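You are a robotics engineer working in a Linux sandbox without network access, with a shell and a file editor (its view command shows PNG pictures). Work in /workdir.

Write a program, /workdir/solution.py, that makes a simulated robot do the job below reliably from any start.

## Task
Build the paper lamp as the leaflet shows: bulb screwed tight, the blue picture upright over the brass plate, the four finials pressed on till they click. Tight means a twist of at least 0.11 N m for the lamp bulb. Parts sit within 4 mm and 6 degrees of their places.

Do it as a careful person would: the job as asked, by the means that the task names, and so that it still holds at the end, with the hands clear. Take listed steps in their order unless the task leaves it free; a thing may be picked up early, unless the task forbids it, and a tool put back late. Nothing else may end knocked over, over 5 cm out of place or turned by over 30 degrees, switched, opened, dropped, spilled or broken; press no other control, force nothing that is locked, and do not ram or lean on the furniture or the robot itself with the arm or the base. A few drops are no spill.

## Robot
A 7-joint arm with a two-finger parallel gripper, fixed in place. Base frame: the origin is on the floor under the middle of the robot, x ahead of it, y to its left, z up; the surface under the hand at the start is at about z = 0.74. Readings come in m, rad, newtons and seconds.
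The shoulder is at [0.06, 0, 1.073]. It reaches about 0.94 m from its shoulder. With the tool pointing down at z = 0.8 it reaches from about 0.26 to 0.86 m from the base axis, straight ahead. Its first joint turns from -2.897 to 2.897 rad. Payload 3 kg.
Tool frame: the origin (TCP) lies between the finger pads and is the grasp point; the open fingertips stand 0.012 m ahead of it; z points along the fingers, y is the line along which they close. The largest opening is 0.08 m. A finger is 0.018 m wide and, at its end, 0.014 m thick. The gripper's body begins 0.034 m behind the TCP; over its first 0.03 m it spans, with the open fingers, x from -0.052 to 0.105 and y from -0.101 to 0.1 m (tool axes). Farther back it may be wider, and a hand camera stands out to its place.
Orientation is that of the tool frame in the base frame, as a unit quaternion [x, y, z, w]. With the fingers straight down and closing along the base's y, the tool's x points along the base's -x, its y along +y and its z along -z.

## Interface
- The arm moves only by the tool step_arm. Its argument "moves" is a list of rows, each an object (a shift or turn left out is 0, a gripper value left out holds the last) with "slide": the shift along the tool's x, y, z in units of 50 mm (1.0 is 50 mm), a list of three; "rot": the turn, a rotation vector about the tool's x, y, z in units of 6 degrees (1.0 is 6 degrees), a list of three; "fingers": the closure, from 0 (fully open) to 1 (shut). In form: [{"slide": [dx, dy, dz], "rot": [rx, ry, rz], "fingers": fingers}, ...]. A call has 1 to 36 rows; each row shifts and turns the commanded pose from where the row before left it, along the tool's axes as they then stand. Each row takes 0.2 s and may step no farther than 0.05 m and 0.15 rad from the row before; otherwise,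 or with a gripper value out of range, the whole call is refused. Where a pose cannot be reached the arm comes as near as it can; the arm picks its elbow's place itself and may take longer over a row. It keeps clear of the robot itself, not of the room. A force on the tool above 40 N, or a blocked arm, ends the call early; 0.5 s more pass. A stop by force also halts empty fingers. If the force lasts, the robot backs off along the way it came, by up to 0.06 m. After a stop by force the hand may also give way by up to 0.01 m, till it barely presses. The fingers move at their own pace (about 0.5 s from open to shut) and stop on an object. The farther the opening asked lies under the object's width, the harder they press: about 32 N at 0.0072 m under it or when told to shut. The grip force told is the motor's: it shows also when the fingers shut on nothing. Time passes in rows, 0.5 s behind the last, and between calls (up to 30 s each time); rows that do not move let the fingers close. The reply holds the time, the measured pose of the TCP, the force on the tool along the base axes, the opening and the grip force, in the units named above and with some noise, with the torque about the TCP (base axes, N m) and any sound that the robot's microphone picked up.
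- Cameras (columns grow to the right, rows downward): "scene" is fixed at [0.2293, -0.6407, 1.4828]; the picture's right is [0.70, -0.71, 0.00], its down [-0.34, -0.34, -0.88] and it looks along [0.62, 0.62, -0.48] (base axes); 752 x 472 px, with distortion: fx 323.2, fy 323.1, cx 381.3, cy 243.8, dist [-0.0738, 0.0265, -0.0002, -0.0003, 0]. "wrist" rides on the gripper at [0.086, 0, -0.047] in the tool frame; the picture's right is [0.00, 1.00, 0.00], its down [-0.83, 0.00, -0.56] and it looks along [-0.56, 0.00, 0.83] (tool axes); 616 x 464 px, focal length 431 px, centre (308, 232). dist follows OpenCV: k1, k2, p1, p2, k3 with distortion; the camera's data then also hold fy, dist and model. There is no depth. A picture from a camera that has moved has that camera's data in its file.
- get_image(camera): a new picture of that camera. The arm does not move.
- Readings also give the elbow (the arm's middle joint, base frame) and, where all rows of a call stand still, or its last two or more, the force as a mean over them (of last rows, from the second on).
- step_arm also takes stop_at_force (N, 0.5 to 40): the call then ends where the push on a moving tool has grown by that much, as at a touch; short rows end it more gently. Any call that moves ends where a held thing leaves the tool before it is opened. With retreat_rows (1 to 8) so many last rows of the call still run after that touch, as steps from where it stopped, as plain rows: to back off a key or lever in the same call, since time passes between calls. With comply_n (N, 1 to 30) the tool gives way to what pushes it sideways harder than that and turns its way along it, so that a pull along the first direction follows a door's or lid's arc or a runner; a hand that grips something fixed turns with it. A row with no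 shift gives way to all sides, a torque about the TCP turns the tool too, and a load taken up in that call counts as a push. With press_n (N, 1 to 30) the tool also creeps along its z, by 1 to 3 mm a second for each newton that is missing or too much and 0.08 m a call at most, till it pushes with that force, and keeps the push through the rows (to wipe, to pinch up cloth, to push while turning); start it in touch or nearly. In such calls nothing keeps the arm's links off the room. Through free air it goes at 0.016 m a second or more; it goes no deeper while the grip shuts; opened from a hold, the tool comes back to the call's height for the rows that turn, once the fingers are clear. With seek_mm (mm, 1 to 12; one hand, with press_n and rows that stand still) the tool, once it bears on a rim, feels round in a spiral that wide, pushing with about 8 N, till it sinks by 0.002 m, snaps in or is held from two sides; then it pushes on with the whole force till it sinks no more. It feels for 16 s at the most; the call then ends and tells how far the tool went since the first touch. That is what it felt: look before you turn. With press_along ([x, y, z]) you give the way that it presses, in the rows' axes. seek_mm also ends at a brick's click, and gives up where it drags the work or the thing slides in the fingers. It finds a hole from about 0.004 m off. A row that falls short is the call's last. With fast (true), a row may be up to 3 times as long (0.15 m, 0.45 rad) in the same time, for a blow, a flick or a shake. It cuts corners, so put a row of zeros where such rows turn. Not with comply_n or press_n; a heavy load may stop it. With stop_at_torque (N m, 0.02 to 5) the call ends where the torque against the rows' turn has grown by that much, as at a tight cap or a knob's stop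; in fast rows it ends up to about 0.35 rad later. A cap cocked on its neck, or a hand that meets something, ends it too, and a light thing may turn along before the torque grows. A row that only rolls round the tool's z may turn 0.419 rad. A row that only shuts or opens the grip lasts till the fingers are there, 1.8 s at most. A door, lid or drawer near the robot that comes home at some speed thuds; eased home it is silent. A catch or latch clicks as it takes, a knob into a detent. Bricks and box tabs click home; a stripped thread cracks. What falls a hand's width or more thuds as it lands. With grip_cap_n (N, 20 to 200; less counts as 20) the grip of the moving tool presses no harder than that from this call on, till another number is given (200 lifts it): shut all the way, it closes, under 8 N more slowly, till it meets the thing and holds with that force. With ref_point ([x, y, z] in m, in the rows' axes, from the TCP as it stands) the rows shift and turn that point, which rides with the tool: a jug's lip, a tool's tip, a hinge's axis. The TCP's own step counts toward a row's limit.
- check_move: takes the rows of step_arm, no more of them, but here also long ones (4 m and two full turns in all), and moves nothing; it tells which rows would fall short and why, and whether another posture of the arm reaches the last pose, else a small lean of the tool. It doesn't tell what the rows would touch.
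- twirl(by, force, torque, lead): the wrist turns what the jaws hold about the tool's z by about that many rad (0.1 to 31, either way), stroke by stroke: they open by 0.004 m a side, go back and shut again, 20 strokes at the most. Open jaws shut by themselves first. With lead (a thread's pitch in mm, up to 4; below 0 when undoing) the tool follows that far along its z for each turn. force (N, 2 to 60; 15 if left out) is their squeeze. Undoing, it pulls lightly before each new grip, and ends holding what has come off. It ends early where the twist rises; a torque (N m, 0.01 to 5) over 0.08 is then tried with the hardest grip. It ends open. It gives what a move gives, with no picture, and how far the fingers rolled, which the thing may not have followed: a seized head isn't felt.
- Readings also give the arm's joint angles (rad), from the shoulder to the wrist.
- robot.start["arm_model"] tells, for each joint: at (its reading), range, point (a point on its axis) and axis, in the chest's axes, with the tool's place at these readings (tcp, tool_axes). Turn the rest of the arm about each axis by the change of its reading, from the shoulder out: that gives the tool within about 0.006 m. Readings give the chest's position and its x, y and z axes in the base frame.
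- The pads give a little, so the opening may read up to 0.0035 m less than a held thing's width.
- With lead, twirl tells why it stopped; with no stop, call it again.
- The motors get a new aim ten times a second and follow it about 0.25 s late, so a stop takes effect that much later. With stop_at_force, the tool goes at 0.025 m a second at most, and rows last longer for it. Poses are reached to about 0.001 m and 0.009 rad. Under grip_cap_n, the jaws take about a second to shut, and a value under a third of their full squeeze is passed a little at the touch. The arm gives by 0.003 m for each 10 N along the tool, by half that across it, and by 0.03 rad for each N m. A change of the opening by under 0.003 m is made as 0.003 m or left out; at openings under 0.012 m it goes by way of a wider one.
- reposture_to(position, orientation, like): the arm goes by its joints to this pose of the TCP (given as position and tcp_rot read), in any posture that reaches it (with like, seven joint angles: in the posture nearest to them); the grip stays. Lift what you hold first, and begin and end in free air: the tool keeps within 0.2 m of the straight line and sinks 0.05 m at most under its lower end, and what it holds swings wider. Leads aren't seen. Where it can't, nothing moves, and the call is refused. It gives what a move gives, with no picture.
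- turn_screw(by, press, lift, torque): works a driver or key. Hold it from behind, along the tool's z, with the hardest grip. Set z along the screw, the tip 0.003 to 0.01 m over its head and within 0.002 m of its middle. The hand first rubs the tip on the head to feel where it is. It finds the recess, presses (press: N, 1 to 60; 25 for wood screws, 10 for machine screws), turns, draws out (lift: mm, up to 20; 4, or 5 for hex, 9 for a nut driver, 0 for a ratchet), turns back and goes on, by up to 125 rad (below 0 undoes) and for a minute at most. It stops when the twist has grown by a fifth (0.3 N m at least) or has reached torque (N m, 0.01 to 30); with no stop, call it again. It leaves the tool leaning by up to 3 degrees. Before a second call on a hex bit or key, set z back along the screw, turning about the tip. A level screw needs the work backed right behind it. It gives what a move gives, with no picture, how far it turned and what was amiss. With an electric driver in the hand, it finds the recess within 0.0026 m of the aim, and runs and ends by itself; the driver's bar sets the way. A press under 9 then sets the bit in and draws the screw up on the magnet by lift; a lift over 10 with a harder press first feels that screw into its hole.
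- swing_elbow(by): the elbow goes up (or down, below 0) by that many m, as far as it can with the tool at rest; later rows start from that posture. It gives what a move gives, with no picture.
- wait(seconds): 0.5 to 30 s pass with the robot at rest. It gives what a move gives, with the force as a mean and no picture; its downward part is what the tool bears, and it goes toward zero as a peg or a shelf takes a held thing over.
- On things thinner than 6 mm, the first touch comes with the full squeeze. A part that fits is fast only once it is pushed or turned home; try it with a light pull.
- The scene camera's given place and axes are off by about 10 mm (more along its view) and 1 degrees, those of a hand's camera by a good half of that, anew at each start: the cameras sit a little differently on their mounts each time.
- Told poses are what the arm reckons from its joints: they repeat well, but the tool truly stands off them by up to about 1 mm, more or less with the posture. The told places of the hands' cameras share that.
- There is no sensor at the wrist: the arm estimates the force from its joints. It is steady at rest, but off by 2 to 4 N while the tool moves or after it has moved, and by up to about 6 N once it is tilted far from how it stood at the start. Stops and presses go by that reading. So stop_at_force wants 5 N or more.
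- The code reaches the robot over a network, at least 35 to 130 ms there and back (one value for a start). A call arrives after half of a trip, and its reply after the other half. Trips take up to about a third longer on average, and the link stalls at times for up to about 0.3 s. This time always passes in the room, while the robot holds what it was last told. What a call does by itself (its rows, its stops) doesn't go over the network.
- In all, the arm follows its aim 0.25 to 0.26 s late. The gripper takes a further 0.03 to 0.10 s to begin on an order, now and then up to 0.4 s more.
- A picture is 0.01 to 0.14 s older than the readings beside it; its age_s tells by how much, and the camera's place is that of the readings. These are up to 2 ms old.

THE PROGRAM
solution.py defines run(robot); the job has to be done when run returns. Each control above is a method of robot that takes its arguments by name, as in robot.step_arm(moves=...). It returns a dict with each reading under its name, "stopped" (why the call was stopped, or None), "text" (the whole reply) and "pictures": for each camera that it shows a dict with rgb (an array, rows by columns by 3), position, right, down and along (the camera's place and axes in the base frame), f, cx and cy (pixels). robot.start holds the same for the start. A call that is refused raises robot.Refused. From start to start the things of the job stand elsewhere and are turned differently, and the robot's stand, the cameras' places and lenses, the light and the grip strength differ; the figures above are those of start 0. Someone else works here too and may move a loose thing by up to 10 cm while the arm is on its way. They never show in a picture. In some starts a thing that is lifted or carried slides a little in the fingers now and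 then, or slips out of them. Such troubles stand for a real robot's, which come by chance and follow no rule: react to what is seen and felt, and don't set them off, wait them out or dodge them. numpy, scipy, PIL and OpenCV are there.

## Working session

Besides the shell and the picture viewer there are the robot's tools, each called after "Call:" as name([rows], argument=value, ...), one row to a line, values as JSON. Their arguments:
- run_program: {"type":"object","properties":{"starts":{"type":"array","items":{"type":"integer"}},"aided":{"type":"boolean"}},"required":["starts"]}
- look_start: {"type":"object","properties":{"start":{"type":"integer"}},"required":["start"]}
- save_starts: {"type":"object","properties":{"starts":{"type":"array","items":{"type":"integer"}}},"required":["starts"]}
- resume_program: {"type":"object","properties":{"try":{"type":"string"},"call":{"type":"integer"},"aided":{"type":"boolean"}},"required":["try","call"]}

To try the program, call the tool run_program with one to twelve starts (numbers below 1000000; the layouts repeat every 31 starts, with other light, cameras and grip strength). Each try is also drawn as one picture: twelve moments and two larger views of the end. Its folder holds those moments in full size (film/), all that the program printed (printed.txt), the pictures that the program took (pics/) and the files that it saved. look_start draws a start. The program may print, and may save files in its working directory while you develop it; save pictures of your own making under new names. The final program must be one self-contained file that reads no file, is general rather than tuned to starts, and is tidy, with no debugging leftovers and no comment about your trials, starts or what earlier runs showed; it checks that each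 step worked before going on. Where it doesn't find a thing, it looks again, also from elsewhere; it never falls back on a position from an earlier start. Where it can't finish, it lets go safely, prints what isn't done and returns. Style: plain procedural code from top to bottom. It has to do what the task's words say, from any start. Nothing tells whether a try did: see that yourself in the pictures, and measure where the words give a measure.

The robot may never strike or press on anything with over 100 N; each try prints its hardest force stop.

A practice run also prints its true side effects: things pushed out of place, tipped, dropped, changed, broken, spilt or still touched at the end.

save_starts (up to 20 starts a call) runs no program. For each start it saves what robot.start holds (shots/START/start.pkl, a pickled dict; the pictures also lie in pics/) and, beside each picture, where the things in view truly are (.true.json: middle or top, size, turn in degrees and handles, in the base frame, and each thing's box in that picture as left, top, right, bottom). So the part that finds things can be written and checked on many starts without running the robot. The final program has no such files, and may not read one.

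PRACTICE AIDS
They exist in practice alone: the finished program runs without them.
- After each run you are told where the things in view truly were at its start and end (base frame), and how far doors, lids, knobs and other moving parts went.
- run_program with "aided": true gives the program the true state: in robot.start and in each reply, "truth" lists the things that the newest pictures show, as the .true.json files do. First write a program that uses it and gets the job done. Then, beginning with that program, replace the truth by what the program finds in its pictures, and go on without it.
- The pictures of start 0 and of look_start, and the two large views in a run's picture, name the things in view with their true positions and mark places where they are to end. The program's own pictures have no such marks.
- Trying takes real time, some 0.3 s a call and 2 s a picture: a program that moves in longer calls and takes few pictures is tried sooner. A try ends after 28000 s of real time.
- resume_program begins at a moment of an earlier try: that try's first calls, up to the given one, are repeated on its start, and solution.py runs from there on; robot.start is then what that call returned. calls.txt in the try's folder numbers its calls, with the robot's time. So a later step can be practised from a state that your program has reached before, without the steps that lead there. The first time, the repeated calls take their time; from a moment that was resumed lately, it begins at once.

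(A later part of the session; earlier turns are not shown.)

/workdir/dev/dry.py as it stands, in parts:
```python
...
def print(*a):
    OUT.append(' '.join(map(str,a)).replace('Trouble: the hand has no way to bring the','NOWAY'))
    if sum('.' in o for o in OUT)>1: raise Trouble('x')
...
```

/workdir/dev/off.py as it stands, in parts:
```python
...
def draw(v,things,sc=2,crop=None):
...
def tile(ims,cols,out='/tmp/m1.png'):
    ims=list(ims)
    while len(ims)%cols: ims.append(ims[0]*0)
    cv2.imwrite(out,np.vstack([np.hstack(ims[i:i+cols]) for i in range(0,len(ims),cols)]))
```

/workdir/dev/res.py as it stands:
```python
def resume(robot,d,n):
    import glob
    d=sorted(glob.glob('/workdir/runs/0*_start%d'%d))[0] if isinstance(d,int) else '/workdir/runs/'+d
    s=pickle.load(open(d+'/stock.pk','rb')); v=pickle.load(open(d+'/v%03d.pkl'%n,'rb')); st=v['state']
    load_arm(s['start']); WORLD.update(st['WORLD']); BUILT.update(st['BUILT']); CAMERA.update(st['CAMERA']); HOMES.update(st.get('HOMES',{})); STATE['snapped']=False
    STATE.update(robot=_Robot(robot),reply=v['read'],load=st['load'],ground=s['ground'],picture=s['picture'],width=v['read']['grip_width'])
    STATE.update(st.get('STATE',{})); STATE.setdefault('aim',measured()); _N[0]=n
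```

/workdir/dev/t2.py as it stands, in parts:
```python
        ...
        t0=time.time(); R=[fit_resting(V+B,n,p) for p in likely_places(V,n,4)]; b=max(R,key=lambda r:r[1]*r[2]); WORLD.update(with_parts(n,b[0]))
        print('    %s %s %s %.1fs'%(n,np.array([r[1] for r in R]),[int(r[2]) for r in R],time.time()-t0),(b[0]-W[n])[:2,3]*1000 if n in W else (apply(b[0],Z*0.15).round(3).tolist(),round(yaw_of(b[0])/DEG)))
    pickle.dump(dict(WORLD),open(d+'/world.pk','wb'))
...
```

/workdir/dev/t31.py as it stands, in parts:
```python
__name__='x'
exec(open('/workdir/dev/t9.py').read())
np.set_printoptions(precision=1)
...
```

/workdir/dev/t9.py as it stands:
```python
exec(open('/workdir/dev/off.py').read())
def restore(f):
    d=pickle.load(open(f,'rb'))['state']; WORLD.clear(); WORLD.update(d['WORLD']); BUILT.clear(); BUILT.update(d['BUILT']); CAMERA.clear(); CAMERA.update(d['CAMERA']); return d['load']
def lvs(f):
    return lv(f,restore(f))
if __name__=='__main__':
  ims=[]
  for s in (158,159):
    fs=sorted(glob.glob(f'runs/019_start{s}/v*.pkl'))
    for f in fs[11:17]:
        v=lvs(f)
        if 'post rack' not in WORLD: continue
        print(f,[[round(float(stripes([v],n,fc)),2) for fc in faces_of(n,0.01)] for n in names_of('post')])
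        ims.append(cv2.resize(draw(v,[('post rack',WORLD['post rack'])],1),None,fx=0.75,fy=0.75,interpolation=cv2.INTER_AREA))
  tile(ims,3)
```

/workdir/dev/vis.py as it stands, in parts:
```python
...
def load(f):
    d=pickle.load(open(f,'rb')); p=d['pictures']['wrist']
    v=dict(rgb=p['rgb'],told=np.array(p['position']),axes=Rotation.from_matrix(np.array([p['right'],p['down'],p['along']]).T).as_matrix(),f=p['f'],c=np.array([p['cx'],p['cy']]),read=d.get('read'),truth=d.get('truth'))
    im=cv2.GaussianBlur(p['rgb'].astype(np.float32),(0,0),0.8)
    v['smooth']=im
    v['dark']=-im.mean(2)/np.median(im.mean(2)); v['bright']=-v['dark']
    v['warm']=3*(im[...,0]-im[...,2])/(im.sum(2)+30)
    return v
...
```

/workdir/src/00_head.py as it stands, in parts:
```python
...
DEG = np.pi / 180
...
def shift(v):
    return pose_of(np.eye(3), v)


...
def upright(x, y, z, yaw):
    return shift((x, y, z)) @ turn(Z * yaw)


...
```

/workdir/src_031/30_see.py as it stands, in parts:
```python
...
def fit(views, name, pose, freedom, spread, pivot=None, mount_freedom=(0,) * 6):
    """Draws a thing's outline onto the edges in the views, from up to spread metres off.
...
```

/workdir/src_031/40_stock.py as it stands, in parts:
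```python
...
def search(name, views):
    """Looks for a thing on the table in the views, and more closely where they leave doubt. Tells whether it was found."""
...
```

View /tmp/m2.png

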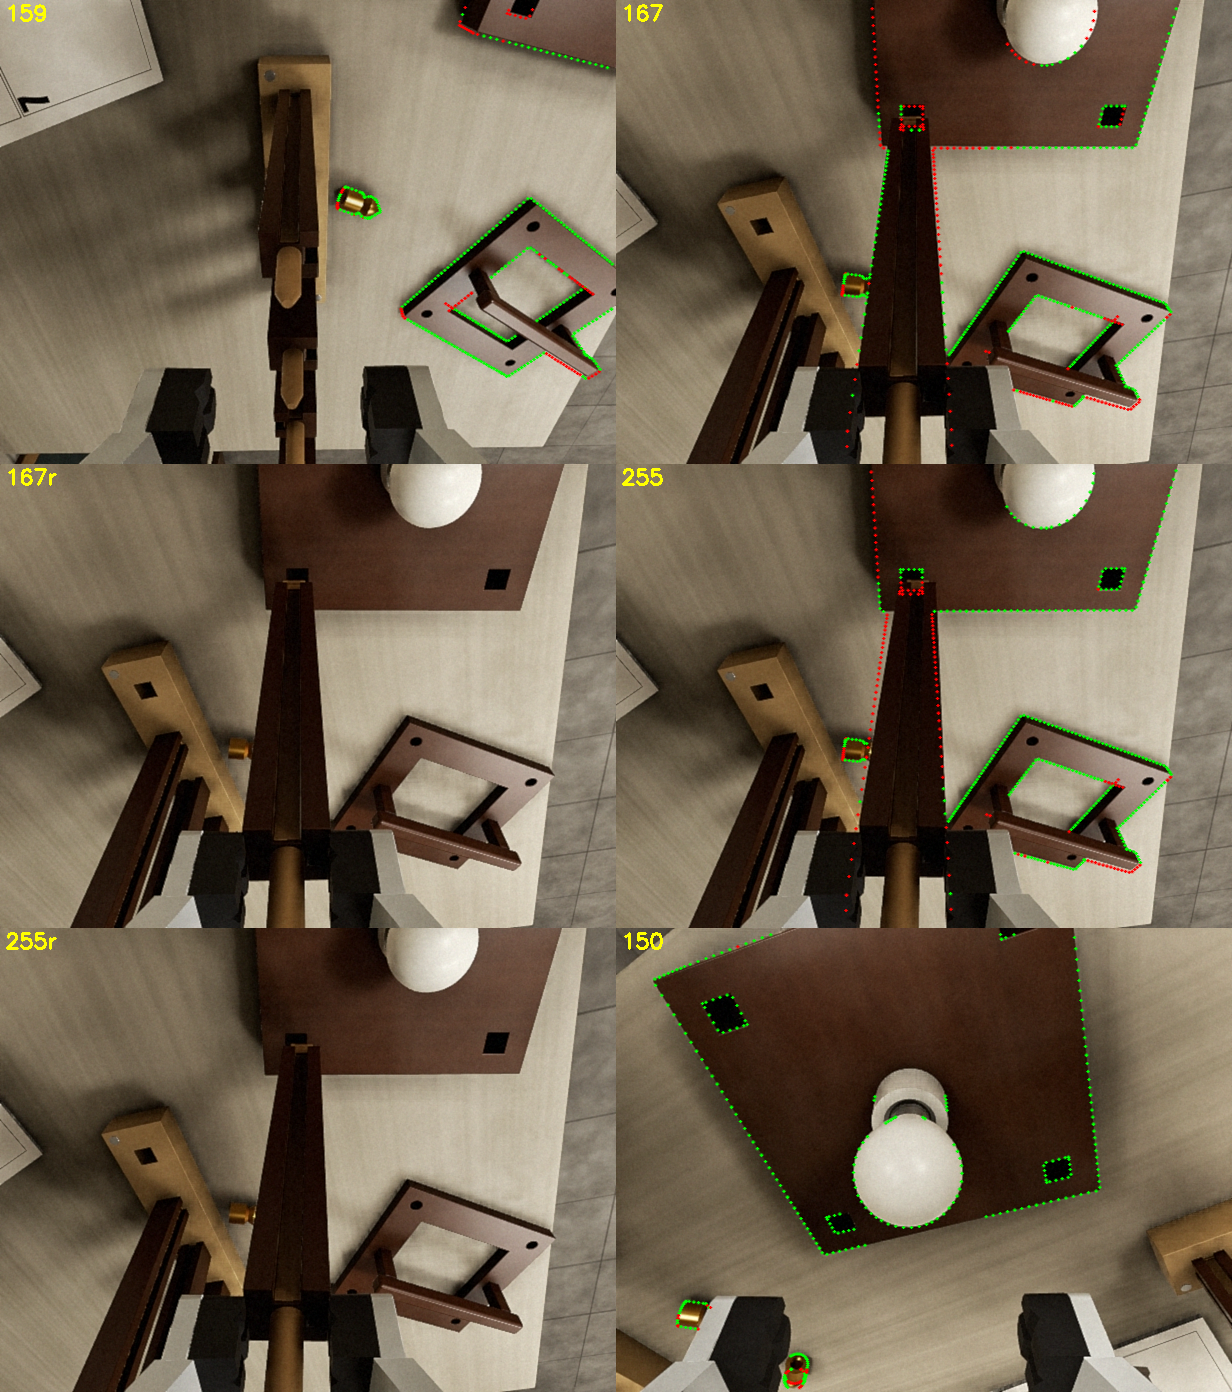

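```bash
cd /workdir && cat dev/off.py | head -40; cat > dev/ps.py <<'EOF'
# post slides: pictures and what touch told
import glob,re,pickle
rows=[]
for f in sorted(glob.glob('/workdir/runs/0[23]*_start*/log.txt')):
    if f.split('/')[-2]<'024': continue
    ls=open(f).read().split('\n'); pic=None; cur=None
    for l in ls:
        m=re.search(r'#(\d+) picture',l)
        if m: pic=int(m.group(1))
        if ' load post' in l: cur=pic
        if ' load ' in l and ' load post' not in l: cur=None
        if cur and 'lower rest' in l: rows.append((f[:-8],cur,float(l.split()[-1]))); cur=None
        if cur and 'enter False' in l: rows.append((f[:-8],cur,99)); cur=None
pickle.dump(rows,open('/tmp/ps.pk','wb'))
print(len(rows),[(r[0][14:],r[1],r[2]) for r in rows if abs(r[2])>1.5][:40])
EOF
python3 dev/ps.py
```

```text
# offline harness: exec the sources, replay pickled pictures
import glob,pickle,time,sys
for f in sorted(glob.glob('/workdir/src/*.py')): exec(compile(open(f).read(),f,'exec'))
np.set_printoptions(precision=4, suppress=True, linewidth=200)
class Fake:
    def get_image(s,camera): return s.d
    def wait(s,seconds): return s.d['read']
FAKE=Fake()
_s=pickle.load(open('/workdir/shots/0/start.pkl','rb')); STATE['reply']=_s; MOUNT=invert(measured())@camera_pose(_s['pictures']['wrist']); load_arm(_s)
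def lv(f,load=None):
    FAKE.d=pickle.load(open(f,'rb')); CAMERA.setdefault('mount',MOUNT); STATE.update(robot=FAKE,reply=FAKE.d['read'],load=load,width=0,clicks=0,attempt=0); v=look(); v['rgb']=FAKE.d['pictures']['wrist']['rgb']; return v
def draw(v,things,sc=2,crop=None):
    im=cv2.resize(np.ascontiguousarray(v['rgb'][:,:,::-1]),None,fx=sc,fy=sc,interpolation=cv2.INTER_CUBIC)
    for n,p in things:
        P,N,C,L=outline(v,with_parts(n,p))
        if not len(P): continue
        px=project(v,P); o,s=find_edges(v,px,N,C,2.5)
        for q,a,b in zip(px,o,s): cv2.circle(im,tuple(int(a) for a in np.round(((q+0.5)*sc-0.5)*4)),4,(0,255,0) if b*ramp(abs(a),2,1)>0.5 else (0,0,255),-1,cv2.LINE_AA,2)
    if crop is not None:
        c=(project(v,crop[0])*sc).astype(int); h=crop[1]; im=cv2.copyMakeBorder(im,h,h,h,h,0); c=np.clip(c,0,np.array(im.shape[1::-1])-2*h); im=im[c[1]:c[1]+2*h,c[0]:c[0]+2*h]
    return im
def tile(ims,cols,out='/tmp/m1.png'):
    ims=list(ims)
    while len(ims)%cols: ims.append(ims[0]*0)
    cv2.imwrite(out,np.vstack([np.hstack(ims[i:i+cols]) for i in range(0,len(ims),cols)]))
375 [('024_start185', 132, 2.5), ('024_start186', 188, 2.4), ('024_start186', 234, 3.2), ('025_start223', 232, 2.1), ('033_start473', 199, 1.6), ('033_start483', 167, 99), ('033_start483', 255, 99), ('033_start483', 343, 99), ('033_start483', 431, 99), ('033_start483', 519, 99), ('033_start483', 607, 99), ('033_start483', 695, 99), ('033_start483', 783, 99)]
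```

```bash
cd /workdir && cat > dev/ps2.py <<'EOF'
__name__='x'
exec(open('/workdir/dev/t9.py').read())
rows=pickle.load(open('/tmp/ps.pk','rb'))
sel=[r for r in rows if r[2]>1.5][:7]+rows[200::25]
ims=[]
for d,n,rest in sel:
    try: v=lvs(d+'/v%03d.pkl'%n)
    except Exception as e: print(d,e); continue
    name,held=v['load']; tool=v['tool']; pose=tool@held
    level = upright(*tool[:3, 3], np.arctan2(-tool[0, 1], tool[1, 1]))
    fits=[fit([v],name,shift(-Z*s)@pose,(0.0005,0.0003,0.001,0.002,0.0005,0.0005),0.004,level) for s in np.arange(8)*0.003]
    print(d[14:],n,rest,'pitch %.0f'%(np.arccos(-tool[2,2])/DEG),[(round(float(f[1]),2),int(f[2])) for f in fits])
    im=draw(v,[(name,pose)],1)[200:,150:470].copy(); cv2.putText(im,'%s %s %s'%(d[-3:],n,rest),(5,20),0,0.6,(0,255,255),2); ims.append(im)
tile(ims,4,'/tmp/m2.png')
EOF
python3 dev/ps2.py
```

```text
024_start185 132 2.5 pitch 0 [(0.81, 221), (0.9, 237), (0.73, 192), (0.66, 185), (0.58, 154), (0.65, 180), (0.59, 152), (0.53, 144)]
024_start186 188 2.4 pitch 0 [(0.9, 238), (0.84, 214), (0.71, 173), (0.68, 162), (0.64, 174), (0.65, 163), (0.59, 145), (0.6, 141)]
024_start186 234 3.2 pitch 0 [(0.75, 195), (0.83, 209), (0.77, 189), (0.67, 157), (0.63, 158), (0.67, 176), (0.56, 143), (0.55, 151)]
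025_start223 232 2.1 pitch 0 [(0.73, 204), (0.82, 235), (0.65, 179), (0.61, 167), (0.61, 167), (0.53, 147), (0.54, 149), (0.43, 114)]
033_start473 199 1.6 pitch 0 [(0.83, 201), (0.94, 206), (0.6, 135), (0.57, 142), (0.53, 123), (0.47, 100), (0.49, 100), (0.43, 89)]
033_start483 167 99 pitch 0 [(0.71, 281), (0.7, 261), (0.76, 287), (0.73, 303), (0.69, 285), (0.8, 316), (0.9, 351), (0.84, 330)]
033_start483 255 99 pitch 0 [(0.49, 188), (0.48, 179), (0.48, 182), (0.44, 184), (0.41, 167), (0.49, 191), (0.56, 221), (0.59, 232)]
030_start353 190 1.1 pitch 0 [(0.93, 365), (0.95, 365), (0.82, 313), (0.81, 312), (0.86, 318), (0.85, 314), (0.87, 321), (0.85, 320)]
030_start389 207 1.0 pitch 30 [(0.9, 277), (0.91, 273), (0.98, 287), (0.99, 280), (0.82, 293), (0.82, 266), (0.88, 284), (0.94, 302)]
031_start424 260 1.3 pitch 30 [(0.94, 365), (0.92, 364), (0.97, 388), (0.82, 369), (0.91, 382), (0.83, 339), (0.84, 346), (0.79, 332)]
032_start465 165 1.0 pitch 0 [(0.89, 223), (0.89, 226), (0.71, 181), (0.69, 182), (0.66, 169), (0.68, 171), (0.56, 139), (0.52, 133)]
032_start471 152 0.9 pitch 15 [(0.97, 273), (0.89, 259), (0.8, 230), (0.8, 214), (0.81, 202), (0.79, 204), (0.75, 216), (0.81, 230)]
033_start473 175 1.0 pitch 0 [(0.88, 296), (0.85, 273), (0.79, 254), (0.74, 262), (0.71, 253), (0.74, 262), (0.73, 234), (0.77, 253)]
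033_start480 164 1.2 pitch 15 [(0.9, 319), (0.84, 287), (0.76, 288), (0.73, 276), (0.66, 255), (0.66, 248), (0.6, 225), (0.58, 222)]
```

View /tmp/m2.png

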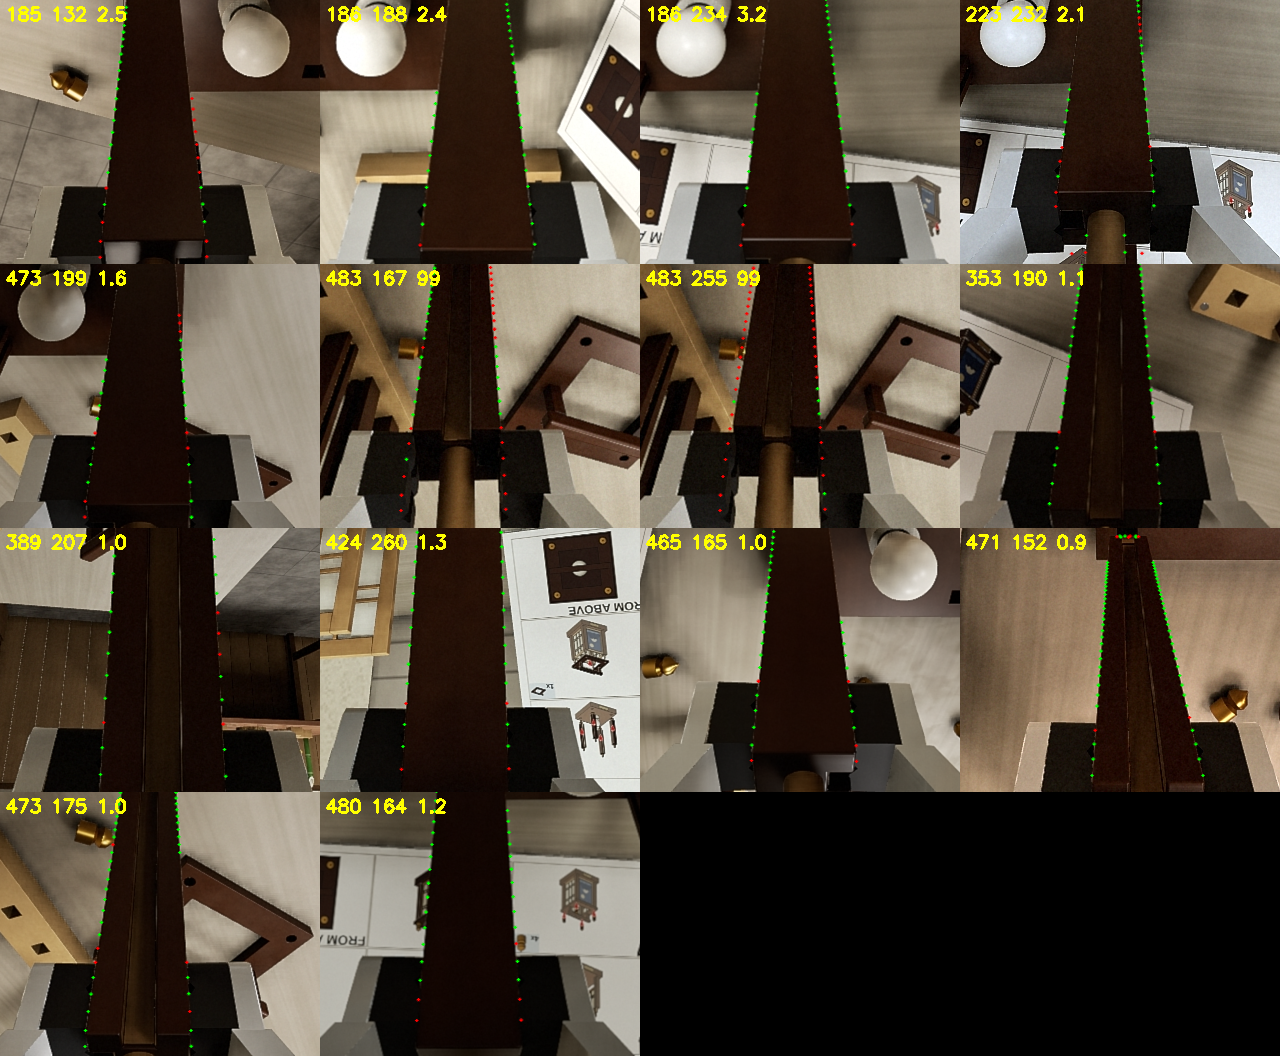

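```bash
cd /workdir && cat > dev/ps3.py <<'EOF'
__name__='x'
exec(open('/workdir/dev/t9.py').read())
rows=pickle.load(open('/tmp/ps.pk','rb'))[int(sys.argv[1])::2]
out=[]
for d,n,rest in rows:
    try: v=lvs(d+'/v%03d.pkl'%n)
    except Exception as e: continue
    name,held=v['load']; tool=v['tool']; pose=tool@held
    level = upright(*tool[:3, 3], np.arctan2(-tool[0, 1], tool[1, 1]))
    fits=[fit([v],name,shift(-Z*s)@pose,(0,0.0003,0,0.002,0.0005,0.0005),0.004,level) for s in np.arange(8)*0.003]
    out.append((d[14:],n,rest,np.arctan2(tool[2,0],-tool[2,2])/DEG,[f[1] for f in fits],[f[2] for f in fits]))
pickle.dump(out,open('/tmp/ps3_%s.pk'%sys.argv[1],'wb'))
EOF
export OMP_NUM_THREADS=1 OPENBLAS_NUM_THREADS=1; time (python3 dev/ps3.py 0 & python3 dev/ps3.py 1; wait)
python3 - <<'EOF'
import pickle,numpy as np
np.set_printoptions(precision=2,suppress=True,linewidth=200)
R=pickle.load(open('/tmp/ps3_0.pk','rb'))+pickle.load(open('/tmp/ps3_1.pk','rb'))
doubt=np.minimum(5*np.arange(8)*0.003,0.08)
from collections import Counter
print(Counter((round(r[3]/15)*15,int(np.argmax(np.array(r[4])-doubt))*3) for r in R if r[2]<50).most_common())
for r in R:
    k=np.argmax(np.array(r[4])-doubt)
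    if k>=3 or r[2]>50: print(r[0],r[1],r[2],round(r[3]),np.array(r[4]))
EOF
```

```text
[((0, 0), 183), ((-15, 0), 65), ((-30, 0), 23), ((0, 3), 22), ((15, 0), 18), ((-30, 6), 13), ((-30, 3), 8), ((30, 3), 5), ((-15, 3), 5), ((30, 9), 4), ((30, 6), 3), ((0, 6), 3), ((30, 0), 3), ((15, 6), 2), ((30, 12), 2), ((-15, 6), 1), ((15, 18), 1), ((-30, 9), 1), ((15, 3), 1), ((15, 12), 1), ((-15, 12), 1), ((0, 18), 1), ((0, 9), 1)]
024_start185 157 1.2 30 [0.55 0.69 0.85 0.87 0.75 0.63 0.72 0.52]
029_start332 253 1.2 30 [0.74 0.74 0.67 0.84 0.84 0.84 0.83 0.81]
030_start350 236 1.5 15 [0.79 0.76 0.75 0.83 0.8  0.85 0.92 0.92]
030_start389 235 1.2 30 [0.81 0.79 0.9  0.94 0.91 0.89 0.79 0.75]
032_start466 208 0.5 30 [0.83 0.7  0.6  0.87 0.93 0.86 0.87 0.85]
032_start469 185 1.3 30 [0.59 0.77 0.84 0.97 0.92 0.79 0.72 0.76]
033_start479 222 1.1 -30 [0.94 0.94 0.96 1.   0.84 0.83 0.81 0.8 ]
033_start483 255 99 0 [0.49 0.48 0.48 0.45 0.42 0.49 0.56 0.49]
033_start483 431 99 0 [0.39 0.4  0.44 0.37 0.34 0.4  0.41 0.36]
033_start483 607 99 0 [0.28 0.28 0.33 0.33 0.25 0.33 0.35 0.34]
033_start483 783 99 0 [0.27 0.33 0.34 0.38 0.31 0.33 0.35 0.37]
027_start110 291 0.8 30 [0.78 0.71 0.73 0.76 0.86 0.85 0.79 0.75]
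027_start268 207 0.8 15 [0.82 0.81 0.81 0.84 0.88 0.89 0.87 0.78]
029_start316 182 1.0 -15 [0.83 0.79 0.8  0.82 0.94 0.93 0.79 0.79]
030_start350 212 1.4 0 [0.74 0.77 0.73 0.69 0.73 0.81 0.84 0.81]
031_start429 135 1.2 0 [0.81 0.83 0.86 0.9  0.82 0.81 0.78 0.8 ]
033_start483 167 99 0 [0.71 0.7  0.77 0.75 0.68 0.79 0.9  0.81]
033_start483 343 99 0 [0.46 0.51 0.52 0.46 0.5  0.51 0.49 0.49]
033_start483 519 99 0 [0.3  0.27 0.36 0.38 0.28 0.34 0.34 0.36]
033_start483 695 99 0 [0.28 0.3  0.34 0.36 0.29 0.33 0.32 0.37]
real	0m30.805s
user	0m57.070s
sys	0m0.476s
```

```bash
cd /workdir && wc -l src/*.py && cat src/00_head.py src/10_plan.py
```

```text
  168 src/00_head.py
  137 src/10_plan.py
  140 src/20_move.py
  275 src/30_see.py
  230 src/40_stock.py
  347 src/50_handle.py
  298 src/60_job.py
 1595 total
"""Builds the paper lamp: bulb, four posts, three lattice panels, the picture, the top frame, four finials.

Every pose is a 4 x 4 matrix in the robot's base frame; lengths are in metres and angles in radians.
"""
from contextlib import suppress

import cv2
import numpy as np
from scipy import ndimage
from scipy.spatial.transform import Rotation

X, Y, Z = np.eye(3)
DEG = np.pi / 180
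QUARTER = np.pi / 2
TABLE = 0.74
POSTS, PANELS, FINIALS = ([f"{kind}:{index}" for index in range(4)] for kind in ("post", "panel", "finial"))
PARTS = ["bulb", *POSTS, *PANELS, "frame", *FINIALS]

STATE = {}    # the robot, its last reply, the commanded pose and what the hand holds
ARM = {}      # the arm's joint axes and limits
CAMERA = {}   # the wrist camera's mount, the error of that mount and the colour cast
WORLD = {}    # name -> pose of everything on the table; a name is a kind, or "kind:number"
HOMES = {}    # name -> the pose from which a thing was last taken, or where it was last seen
BUILT = {}    # name -> pose relative to the lamp's base, for the parts that are in place
MISSES = []   # the tool poses at which a grip has failed
DICE = np.random.default_rng(0)     # varies the plan when a step is tried again


class Trouble(Exception):
    """A step did not come off; it may be tried again after a new look."""


class NoWay(Trouble):
    """The arm cannot get to a pose without meeting something."""


# ---------------------------------------------------------------- poses

def unit(v):
    return v / np.maximum(np.linalg.norm(v, axis=-1, keepdims=True), 1e-12)


def pose_of(rotation, place):
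    pose = np.eye(4)
    pose[:3, :3], pose[:3, 3] = rotation, place
    return pose


def shift(v):
    return pose_of(np.eye(3), v)


def turn(v):
    return pose_of(Rotation.from_rotvec(v).as_matrix(), 0)


def upright(x, y, z, yaw):
    return shift((x, y, z)) @ turn(Z * yaw)


def invert(pose):
    return pose_of(pose[:3, :3].T, -pose[:3, :3].T @ pose[:3, 3])


def apply(pose, points):
    return np.asarray(points) @ pose[:3, :3].T + pose[:3, 3]


def yaw_of(pose):
    return np.arctan2(pose[1, 0], pose[0, 0])


def heading(yaw):
    return np.array([np.cos(yaw), np.sin(yaw), 0])


def wrap(angle, period=2 * np.pi):
    return (angle + period / 2) % period - period / 2


def apart(a, b):
    return np.linalg.norm(a[:3, 3] - b[:3, 3])


def angle_between(a, b):
    return Rotation.from_matrix(a[:3, :3].T @ b[:3, :3]).magnitude()


def from_above(place, yaw, pitch=0.0):
    """Fingers down and the camera behind them as seen along yaw; pitch swings the fingers ahead."""
    return upright(*place, yaw) @ turn(Y * (np.pi - pitch))


def kind_of(name):
    return name.split(":")[0]


# ---------------------------------------------------------------- the kit

def solid(colour, profile, sides=32, stretch=(1, 1), at=(0, 0)):
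    """A body with a regular section round z, from its profile of (height, radius) in millimetres."""
    angles = (np.arange(sides + 1) + 0.5) * 2 * np.pi / sides
    ring = np.stack([np.cos(angles), np.sin(angles)], 1) * stretch / np.cos(np.pi / sides)
    return colour, np.array([[(*(radius * point + at), height) for point in ring] for height, radius in profile]) / 1000


def cuboid(colour, half_x, half_y, low, high, at=(0, 0)):
    return solid(colour, [(low, 0), (low, 1), (high, 1), (high, 0)], 4, (half_x, half_y), at)


CORNERS = np.array([(-1, -1), (1, -1), (1, 1), (-1, 1)])
GLOBE = [(47 - 19 * np.cos(angle), 19 * np.sin(angle)) for angle in np.linspace(62, 180, 11) * DEG]

# The base, the racks and the block have their origin on top, a post where its shoulder rests, the others
# at their bottom. The brass plate and the face of a panel look along -y; a post's grooves open to +x and +y.
SOLIDS = {
    "base": [cuboid("dark", 80, 80, -30, 0), solid("white", [(0, 16.2), (21, 16.2), (21, 0)]),
             *(cuboid("black", 6.4, 6.4, -0.1, 0, 60 * corner) for corner in CORNERS)],
    "post": [cuboid("dark", 10, 10, 0, 160), solid("wood", [(160, 4), (178, 4), (183, 1.75), (183, 0)]),
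             cuboid("wood", 6, 6, -16, 0)],
    "panel": [cuboid("wood", 54, 2.5, 0, 158)],
    "frame": [solid("dark", [(6, 46), (0, 46), (0, 75), (12, 75), (12, 46), (6, 46)], 4), cuboid("dark", 72, 7, 46, 58),
              cuboid("dark", 6, 6, 12, 46, (58, 0)), cuboid("dark", 6, 6, 12, 46, (-58, 0))],
    "finial": [solid("brass", [(0, 0), (0, 9), (13.5, 9), (16.5, 6.3), (21.5, 8.7), (26, 7.7), (30.5, 3), (33.5, 0)])],
    "bulb": [solid("white", [(19, 9), *GLOBE]), solid("steel", [(0, 0), (0, 6), (2, 8.3), (19, 8.3)])],
    "post rack": [cuboid("wood", 22.5, 100, -24, 0)],
    "panel rack": [cuboid("wood", 67.5, 95, -28, 0)],
    "block": [cuboid("wood", 25, 25, -24, 0)],
    "leaflet": [cuboid("white", 211, 2, 0, 300)],
    "table": [cuboid("table", 2000, 2000, -200, 0)],
    "unseen": [cuboid("table", 500, 1000, 0, 265)],     # stands for all things until they have been seen
    "lamp": [cuboid("table", 92, 92, 0, 265)],          # stands for the finished lamp when planning ahead
}
SHAPES = {kind: [((grid.max((0, 1)) + grid.min((0, 1))) / 2, np.ptp(grid, axis=(0, 1)) / 2) for _, grid in solids]
          for kind, solids in SOLIDS.items()}
SLOTS = (-0.075, -0.025, 0.025, 0.075)
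CARRIES = {"base": BUILT, "post rack": {name: shift((0, y, 0)) for name, y in zip(POSTS, SLOTS)},
           "panel rack": {name: shift((0, y, -0.022)) for name, y in zip(PANELS, SLOTS)}}

# The hand without its fingers, as boxes (centre, half sizes): body (two), flange, knob, cable, plug, camera and stalk.
HAND = [((0, 0, -0.052), (0.021, 0.102, 0.018)), ((0, 0, -0.085), (0.03, 0.098, 0.017)),
        ((0, 0, -0.16), (0.046, 0.032, 0.06)), ((0, -0.06, -0.125), (0.027, 0.03, 0.025)),
        ((0, 0.066, -0.11), (0.012, 0.03, 0.012)), ((-0.04, 0, -0.067), (0.013, 0.018, 0.023)),
        ((0.092, 0, -0.057), (0.019, 0.017, 0.02)), ((0.055, 0, -0.075), (0.03, 0.007, 0.02))]
# The last two links as balls (centre, radius), from the middle of the wrist: y is the axis of joint 6, z that of joint 5 or 7.
FOREARM = np.array([(0, 30, 0, 54), (0, 80, 0, 52), (0, 88, -40, 46), (0, 88, -80, 42), (0, 78, -125, 40), (0, 50, -175, 48),
                    (0, 0, -220, 62), (0, 0, -275, 62), (0, 0, -330, 62)]) / 1000
WRIST = np.array([(0, 0, 0, 50), (-44, 0, 0, 50), (-88, 0, -37, 47), (-88, 0, 0, 47), (-88, 0, 40, 47), (-88, 0, 80, 47)]) / 1000


def with_parts(name, pose):
    """The poses of a thing and of the parts that it carries, by name."""
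    return {name: pose, **{part: pose @ seat for part, seat in CARRIES.get(name, {}).items()}}


def forget(name):
    """Takes a thing, and what it carries, off the table as it is known."""
    if name in WORLD:
        HOMES[name] = WORLD[name]
    for part in with_parts(name, np.eye(4)):
        WORLD.pop(part, None)


def finger_shape(opening):
    return [box for side in (1, -1) for box in (((0, side * (opening / 2 + 0.007), 0), (0.009, 0.007, 0.012)),
                                                ((0, side * (opening / 2 + 0.012), -0.023), (0.0105, 0.012, 0.011)))]


# ---------------------------------------------------------------- reach and clearance

def load_arm(start):
    model, chest = start["arm_model"], pose_of(np.array(start["chest axes"]).T, start["chest position"])
    tool = Rotation.from_matrix(np.array(model["tool_axes"]).T).as_matrix()
    ARM.update(at=np.array(model["at"]), limits=np.array(model["range"]), points=apply(chest, model["point"]),
               axes=unit(np.array(model["axis"]) @ chest[:3, :3].T), tool=chest @ pose_of(tool, model["tcp"]))


def forward(joints):
    """The tool poses, joint places and joint axes for rows of joint angles."""
    moved, points, axes = np.tile(np.eye(4), (len(joints), 1, 1)), [], []
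    for axis, point, angle in zip(ARM["axes"], ARM["points"], (joints - ARM["at"]).T[..., None, None]):
        points.append(moved[:, :3, :3] @ point + moved[:, :3, 3])
        axes.append(moved[:, :3, :3] @ axis)
        cross = np.cross(np.eye(3), axis)
        moved[:, :3, :3] = moved[:, :3, :3] @ (np.eye(3) + np.sin(angle) * cross + (1 - np.cos(angle)) * (cross @ cross))
        moved[:, :3, 3] = points[-1] - moved[:, :3, :3] @ point
    return moved @ ARM["tool"], np.stack(points, 1), np.stack(axes, 1)


def inverse(poses, joints, rounds=12, relax=False):
    """Joint angles for tool poses, from the given ones on; relax also brings the elbow upright."""
    low, high = ARM["limits"].T
    for count in range(rounds):
        tool, points, axes = forward(joints)
        swing = Rotation.from_matrix(poses[:, :3, :3] @ tool[:, :3, :3].transpose(0, 2, 1)).as_rotvec()
        error = np.hstack([poses[:, :3, 3] - tool[:, :3, 3], 0.3 * swing])[..., None]
        rate = np.concatenate([np.cross(axes, tool[:, None, :3, 3] - points), 0.3 * axes], 2)
        pull = (joints * [0, 0, -0.3, 0, -0.05, 0, 0] * (relax and count < rounds - 5))[..., None]
        step = pull + rate @ np.linalg.solve(rate.transpose(0, 2, 1) @ rate + 2e-4 * np.eye(6),
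                                             error - rate.transpose(0, 2, 1) @ pull)
        joints = joints + step[..., 0] * np.minimum(1, 0.5 / (np.abs(step).max(1) + 1e-9))
        joints[:, :6] = np.clip(joints[:, :6], low[:6], high[:6])
    return joints, np.linalg.norm(error[..., 0], axis=1)


def postures(paths):
    """For paths of tool poses (count, length, 4, 4): the best joint angles along each, and their cost."""
    low, high = ARM["limits"].T
    twists = (0, 1.5, -1.5)
    poses = np.concatenate([paths] * len(twists))
    joints = np.tile([0, 0.3, 0, 2.0, 0, 0.8, 0], (len(poses), 1))
    joints[:, 0] = np.arctan2(poses[:, 0, 1, 3], poses[:, 0, 0, 3])
    joints[:, 4] = np.repeat(twists, len(paths))
    off = forward(joints)[0][:, :3, :3].transpose(0, 2, 1) @ poses[:, 0, :3, :3]
    joints[:, 6] = np.arctan2(off[:, 1, 0] - off[:, 0, 1], off[:, 0, 0] + off[:, 1, 1])
    joints, worst = inverse(poses[:, 0], joints, 26, relax=True)
    middle = (low[6] + high[6]) / 2
    joints[:, 6] = middle + wrap(joints[:, 6] - middle)
    along = [joints]
    for index in range(1, paths.shape[1]):
        joints, error = inverse(poses[:, index], joints, 9)
        along.append(joints)
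        worst = np.maximum(worst, error)
    along = np.stack(along, 1)
    room = np.minimum(along - low, high - along).min((1, 2))
    room = np.minimum(room, along[..., 3].min(1) - 0.53)      # the elbow is straight at about 0.47
    room = np.minimum(room, 1 - np.abs(along[..., 2]).max(1))       # and should stay above the arm
    cost = 0.1 * np.abs(along[:, 0, [2, 4]]).sum(1) + 0.3 * np.ptp(along, axis=1).max(1) + 2 * np.maximum(0.45 - room, 0)
    cost = np.where((worst < 0.001) & (room > 0.1), cost, np.inf).reshape(len(twists), -1)
    best, each = cost.argmin(0), np.arange(len(paths))
    return along[best * len(paths) + each], cost[best, each]


def boxes_of(shape, poses):
    """The poses (..., boxes, 4, 4) and half sizes of a shape's boxes."""
    return poses[..., None, :, :] @ np.array([shift(centre) for centre, _ in shape]), np.array([half for _, half in shape])


def world_boxes(skip=()):
    parts = [boxes_of(SHAPES[kind_of(name)], pose) for name, pose in WORLD.items() if name not in skip]
    return np.concatenate([part[0] for part in parts]), np.concatenate([part[1] for part in parts])


def gaps(poses, halves, skip):
    """For boxes (count, boxes, 4, 4): how far each stays from the things on the table (5 cm at most)."""
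    fixed, sizes = world_boxes(skip)
    centres = np.einsum("oji,nboj->nboi", fixed[:, :3, :3], poses[:, :, None, :3, 3] - fixed[:, :3, 3])
    rough = np.linalg.norm(np.maximum(np.abs(centres) - sizes, 0), axis=-1) - np.linalg.norm(halves, axis=1)[:, None]
    index, box, other = np.nonzero(rough < 0.05)
    own = (fixed[other, :3, :3].transpose(0, 2, 1) @ poses[index, box, :3, :3]).transpose(0, 2, 1)
    crossed = unit(np.cross(own[:, :, None], np.eye(3)).reshape(-1, 9, 3) + 1e-7 * X)
    axes = np.concatenate([np.broadcast_to(np.eye(3), own.shape), own, crossed], 1)
    spaces = (np.abs(axes @ centres[index, box, other, :, None]) - np.abs(axes) @ sizes[other, :, None]
              - np.abs(axes @ own.transpose(0, 2, 1)) @ halves[box, :, None])
    result = np.full(poses.shape[:2], 0.05)
    np.minimum.at(result, (index, box), spaces.max((1, 2)))
    return result


def hand_gap(tools, opening, skip=(), load=None):
    """The clearance of the hand, and of a load (name, pose in the hand). Fingers may come closer than the rest."""
    gap = gaps(*boxes_of(finger_shape(opening) + HAND, tools), skip)
    gap = np.minimum(5 * gap[:, :4].min(1), gap[:, 4:].min(1))
    if load:
        gap = np.minimum(gap, gaps(*boxes_of(SHAPES[kind_of(load[0])], tools @ load[1]), skip).min(1))
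    return gap


def distances(points, names):
    """How far each point (..., 3) lies from the nearest of some things."""
    poses, halves = world_boxes([name for name in WORLD if name not in names])
    local = np.einsum("bji,...bj->...bi", poses[:, :3, :3], points[..., None, :] - poses[:, :3, 3])
    return np.linalg.norm(np.maximum(np.abs(local) - halves, 0), axis=-1).min(-1)


def arm_gap(joints, skip=()):
    """The clearance of the forearm and the wrist; it counts for less, as their shape is known less well."""
    _, points, axes = forward(joints)
    centres = [points[:, None, 5] + balls[:, :3] @ np.stack([np.cross(axes[:, 5], along), axes[:, 5], along], 1)
               for balls, along in ((FOREARM, axes[:, 4]), (WRIST, axes[:, 6]))]
    return 0.8 * (distances(np.hstack(centres), set(WORLD) - set(skip)) - np.r_[FOREARM[:, 3], WRIST[:, 3]]).min(1)


def rate_paths(paths, opening, skip=(), load=None):
    """The joint angles and a cost for each path of tool poses; the cost is infinite if it is blocked or out of reach."""
    paths = np.array(paths)
    gap = hand_gap(paths.reshape(-1, 4, 4), opening, skip, load).reshape(paths.shape[:2]).min(1)
    joints, cost = np.zeros(paths.shape[:2] + (7,)), np.full(len(paths), np.inf)
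    free = np.flatnonzero(gap > 0.003)
    if len(free):
        joints[free], cost[free] = postures(paths[free])
        gap[free] = np.minimum(gap[free], arm_gap(joints[free].reshape(-1, 7), skip).reshape(len(free), -1).min(1))
    cost += 60 * np.maximum(0.015 - gap, 0) + 0.2 * STATE["attempt"] * DICE.random(len(paths))
    return joints, np.where(gap > 0.003, cost, np.inf)


def best_path(paths, penalties, opening, skip=(), load=None):
    """The index of the best of several paths, and the joint angles along it."""
    joints, cost = rate_paths(paths, opening, skip, load)
    best = int(np.argmin(cost + penalties))
    if np.isinf(cost[best]):
        raise NoWay("the hand has no free way")
    return best, joints[best]
```

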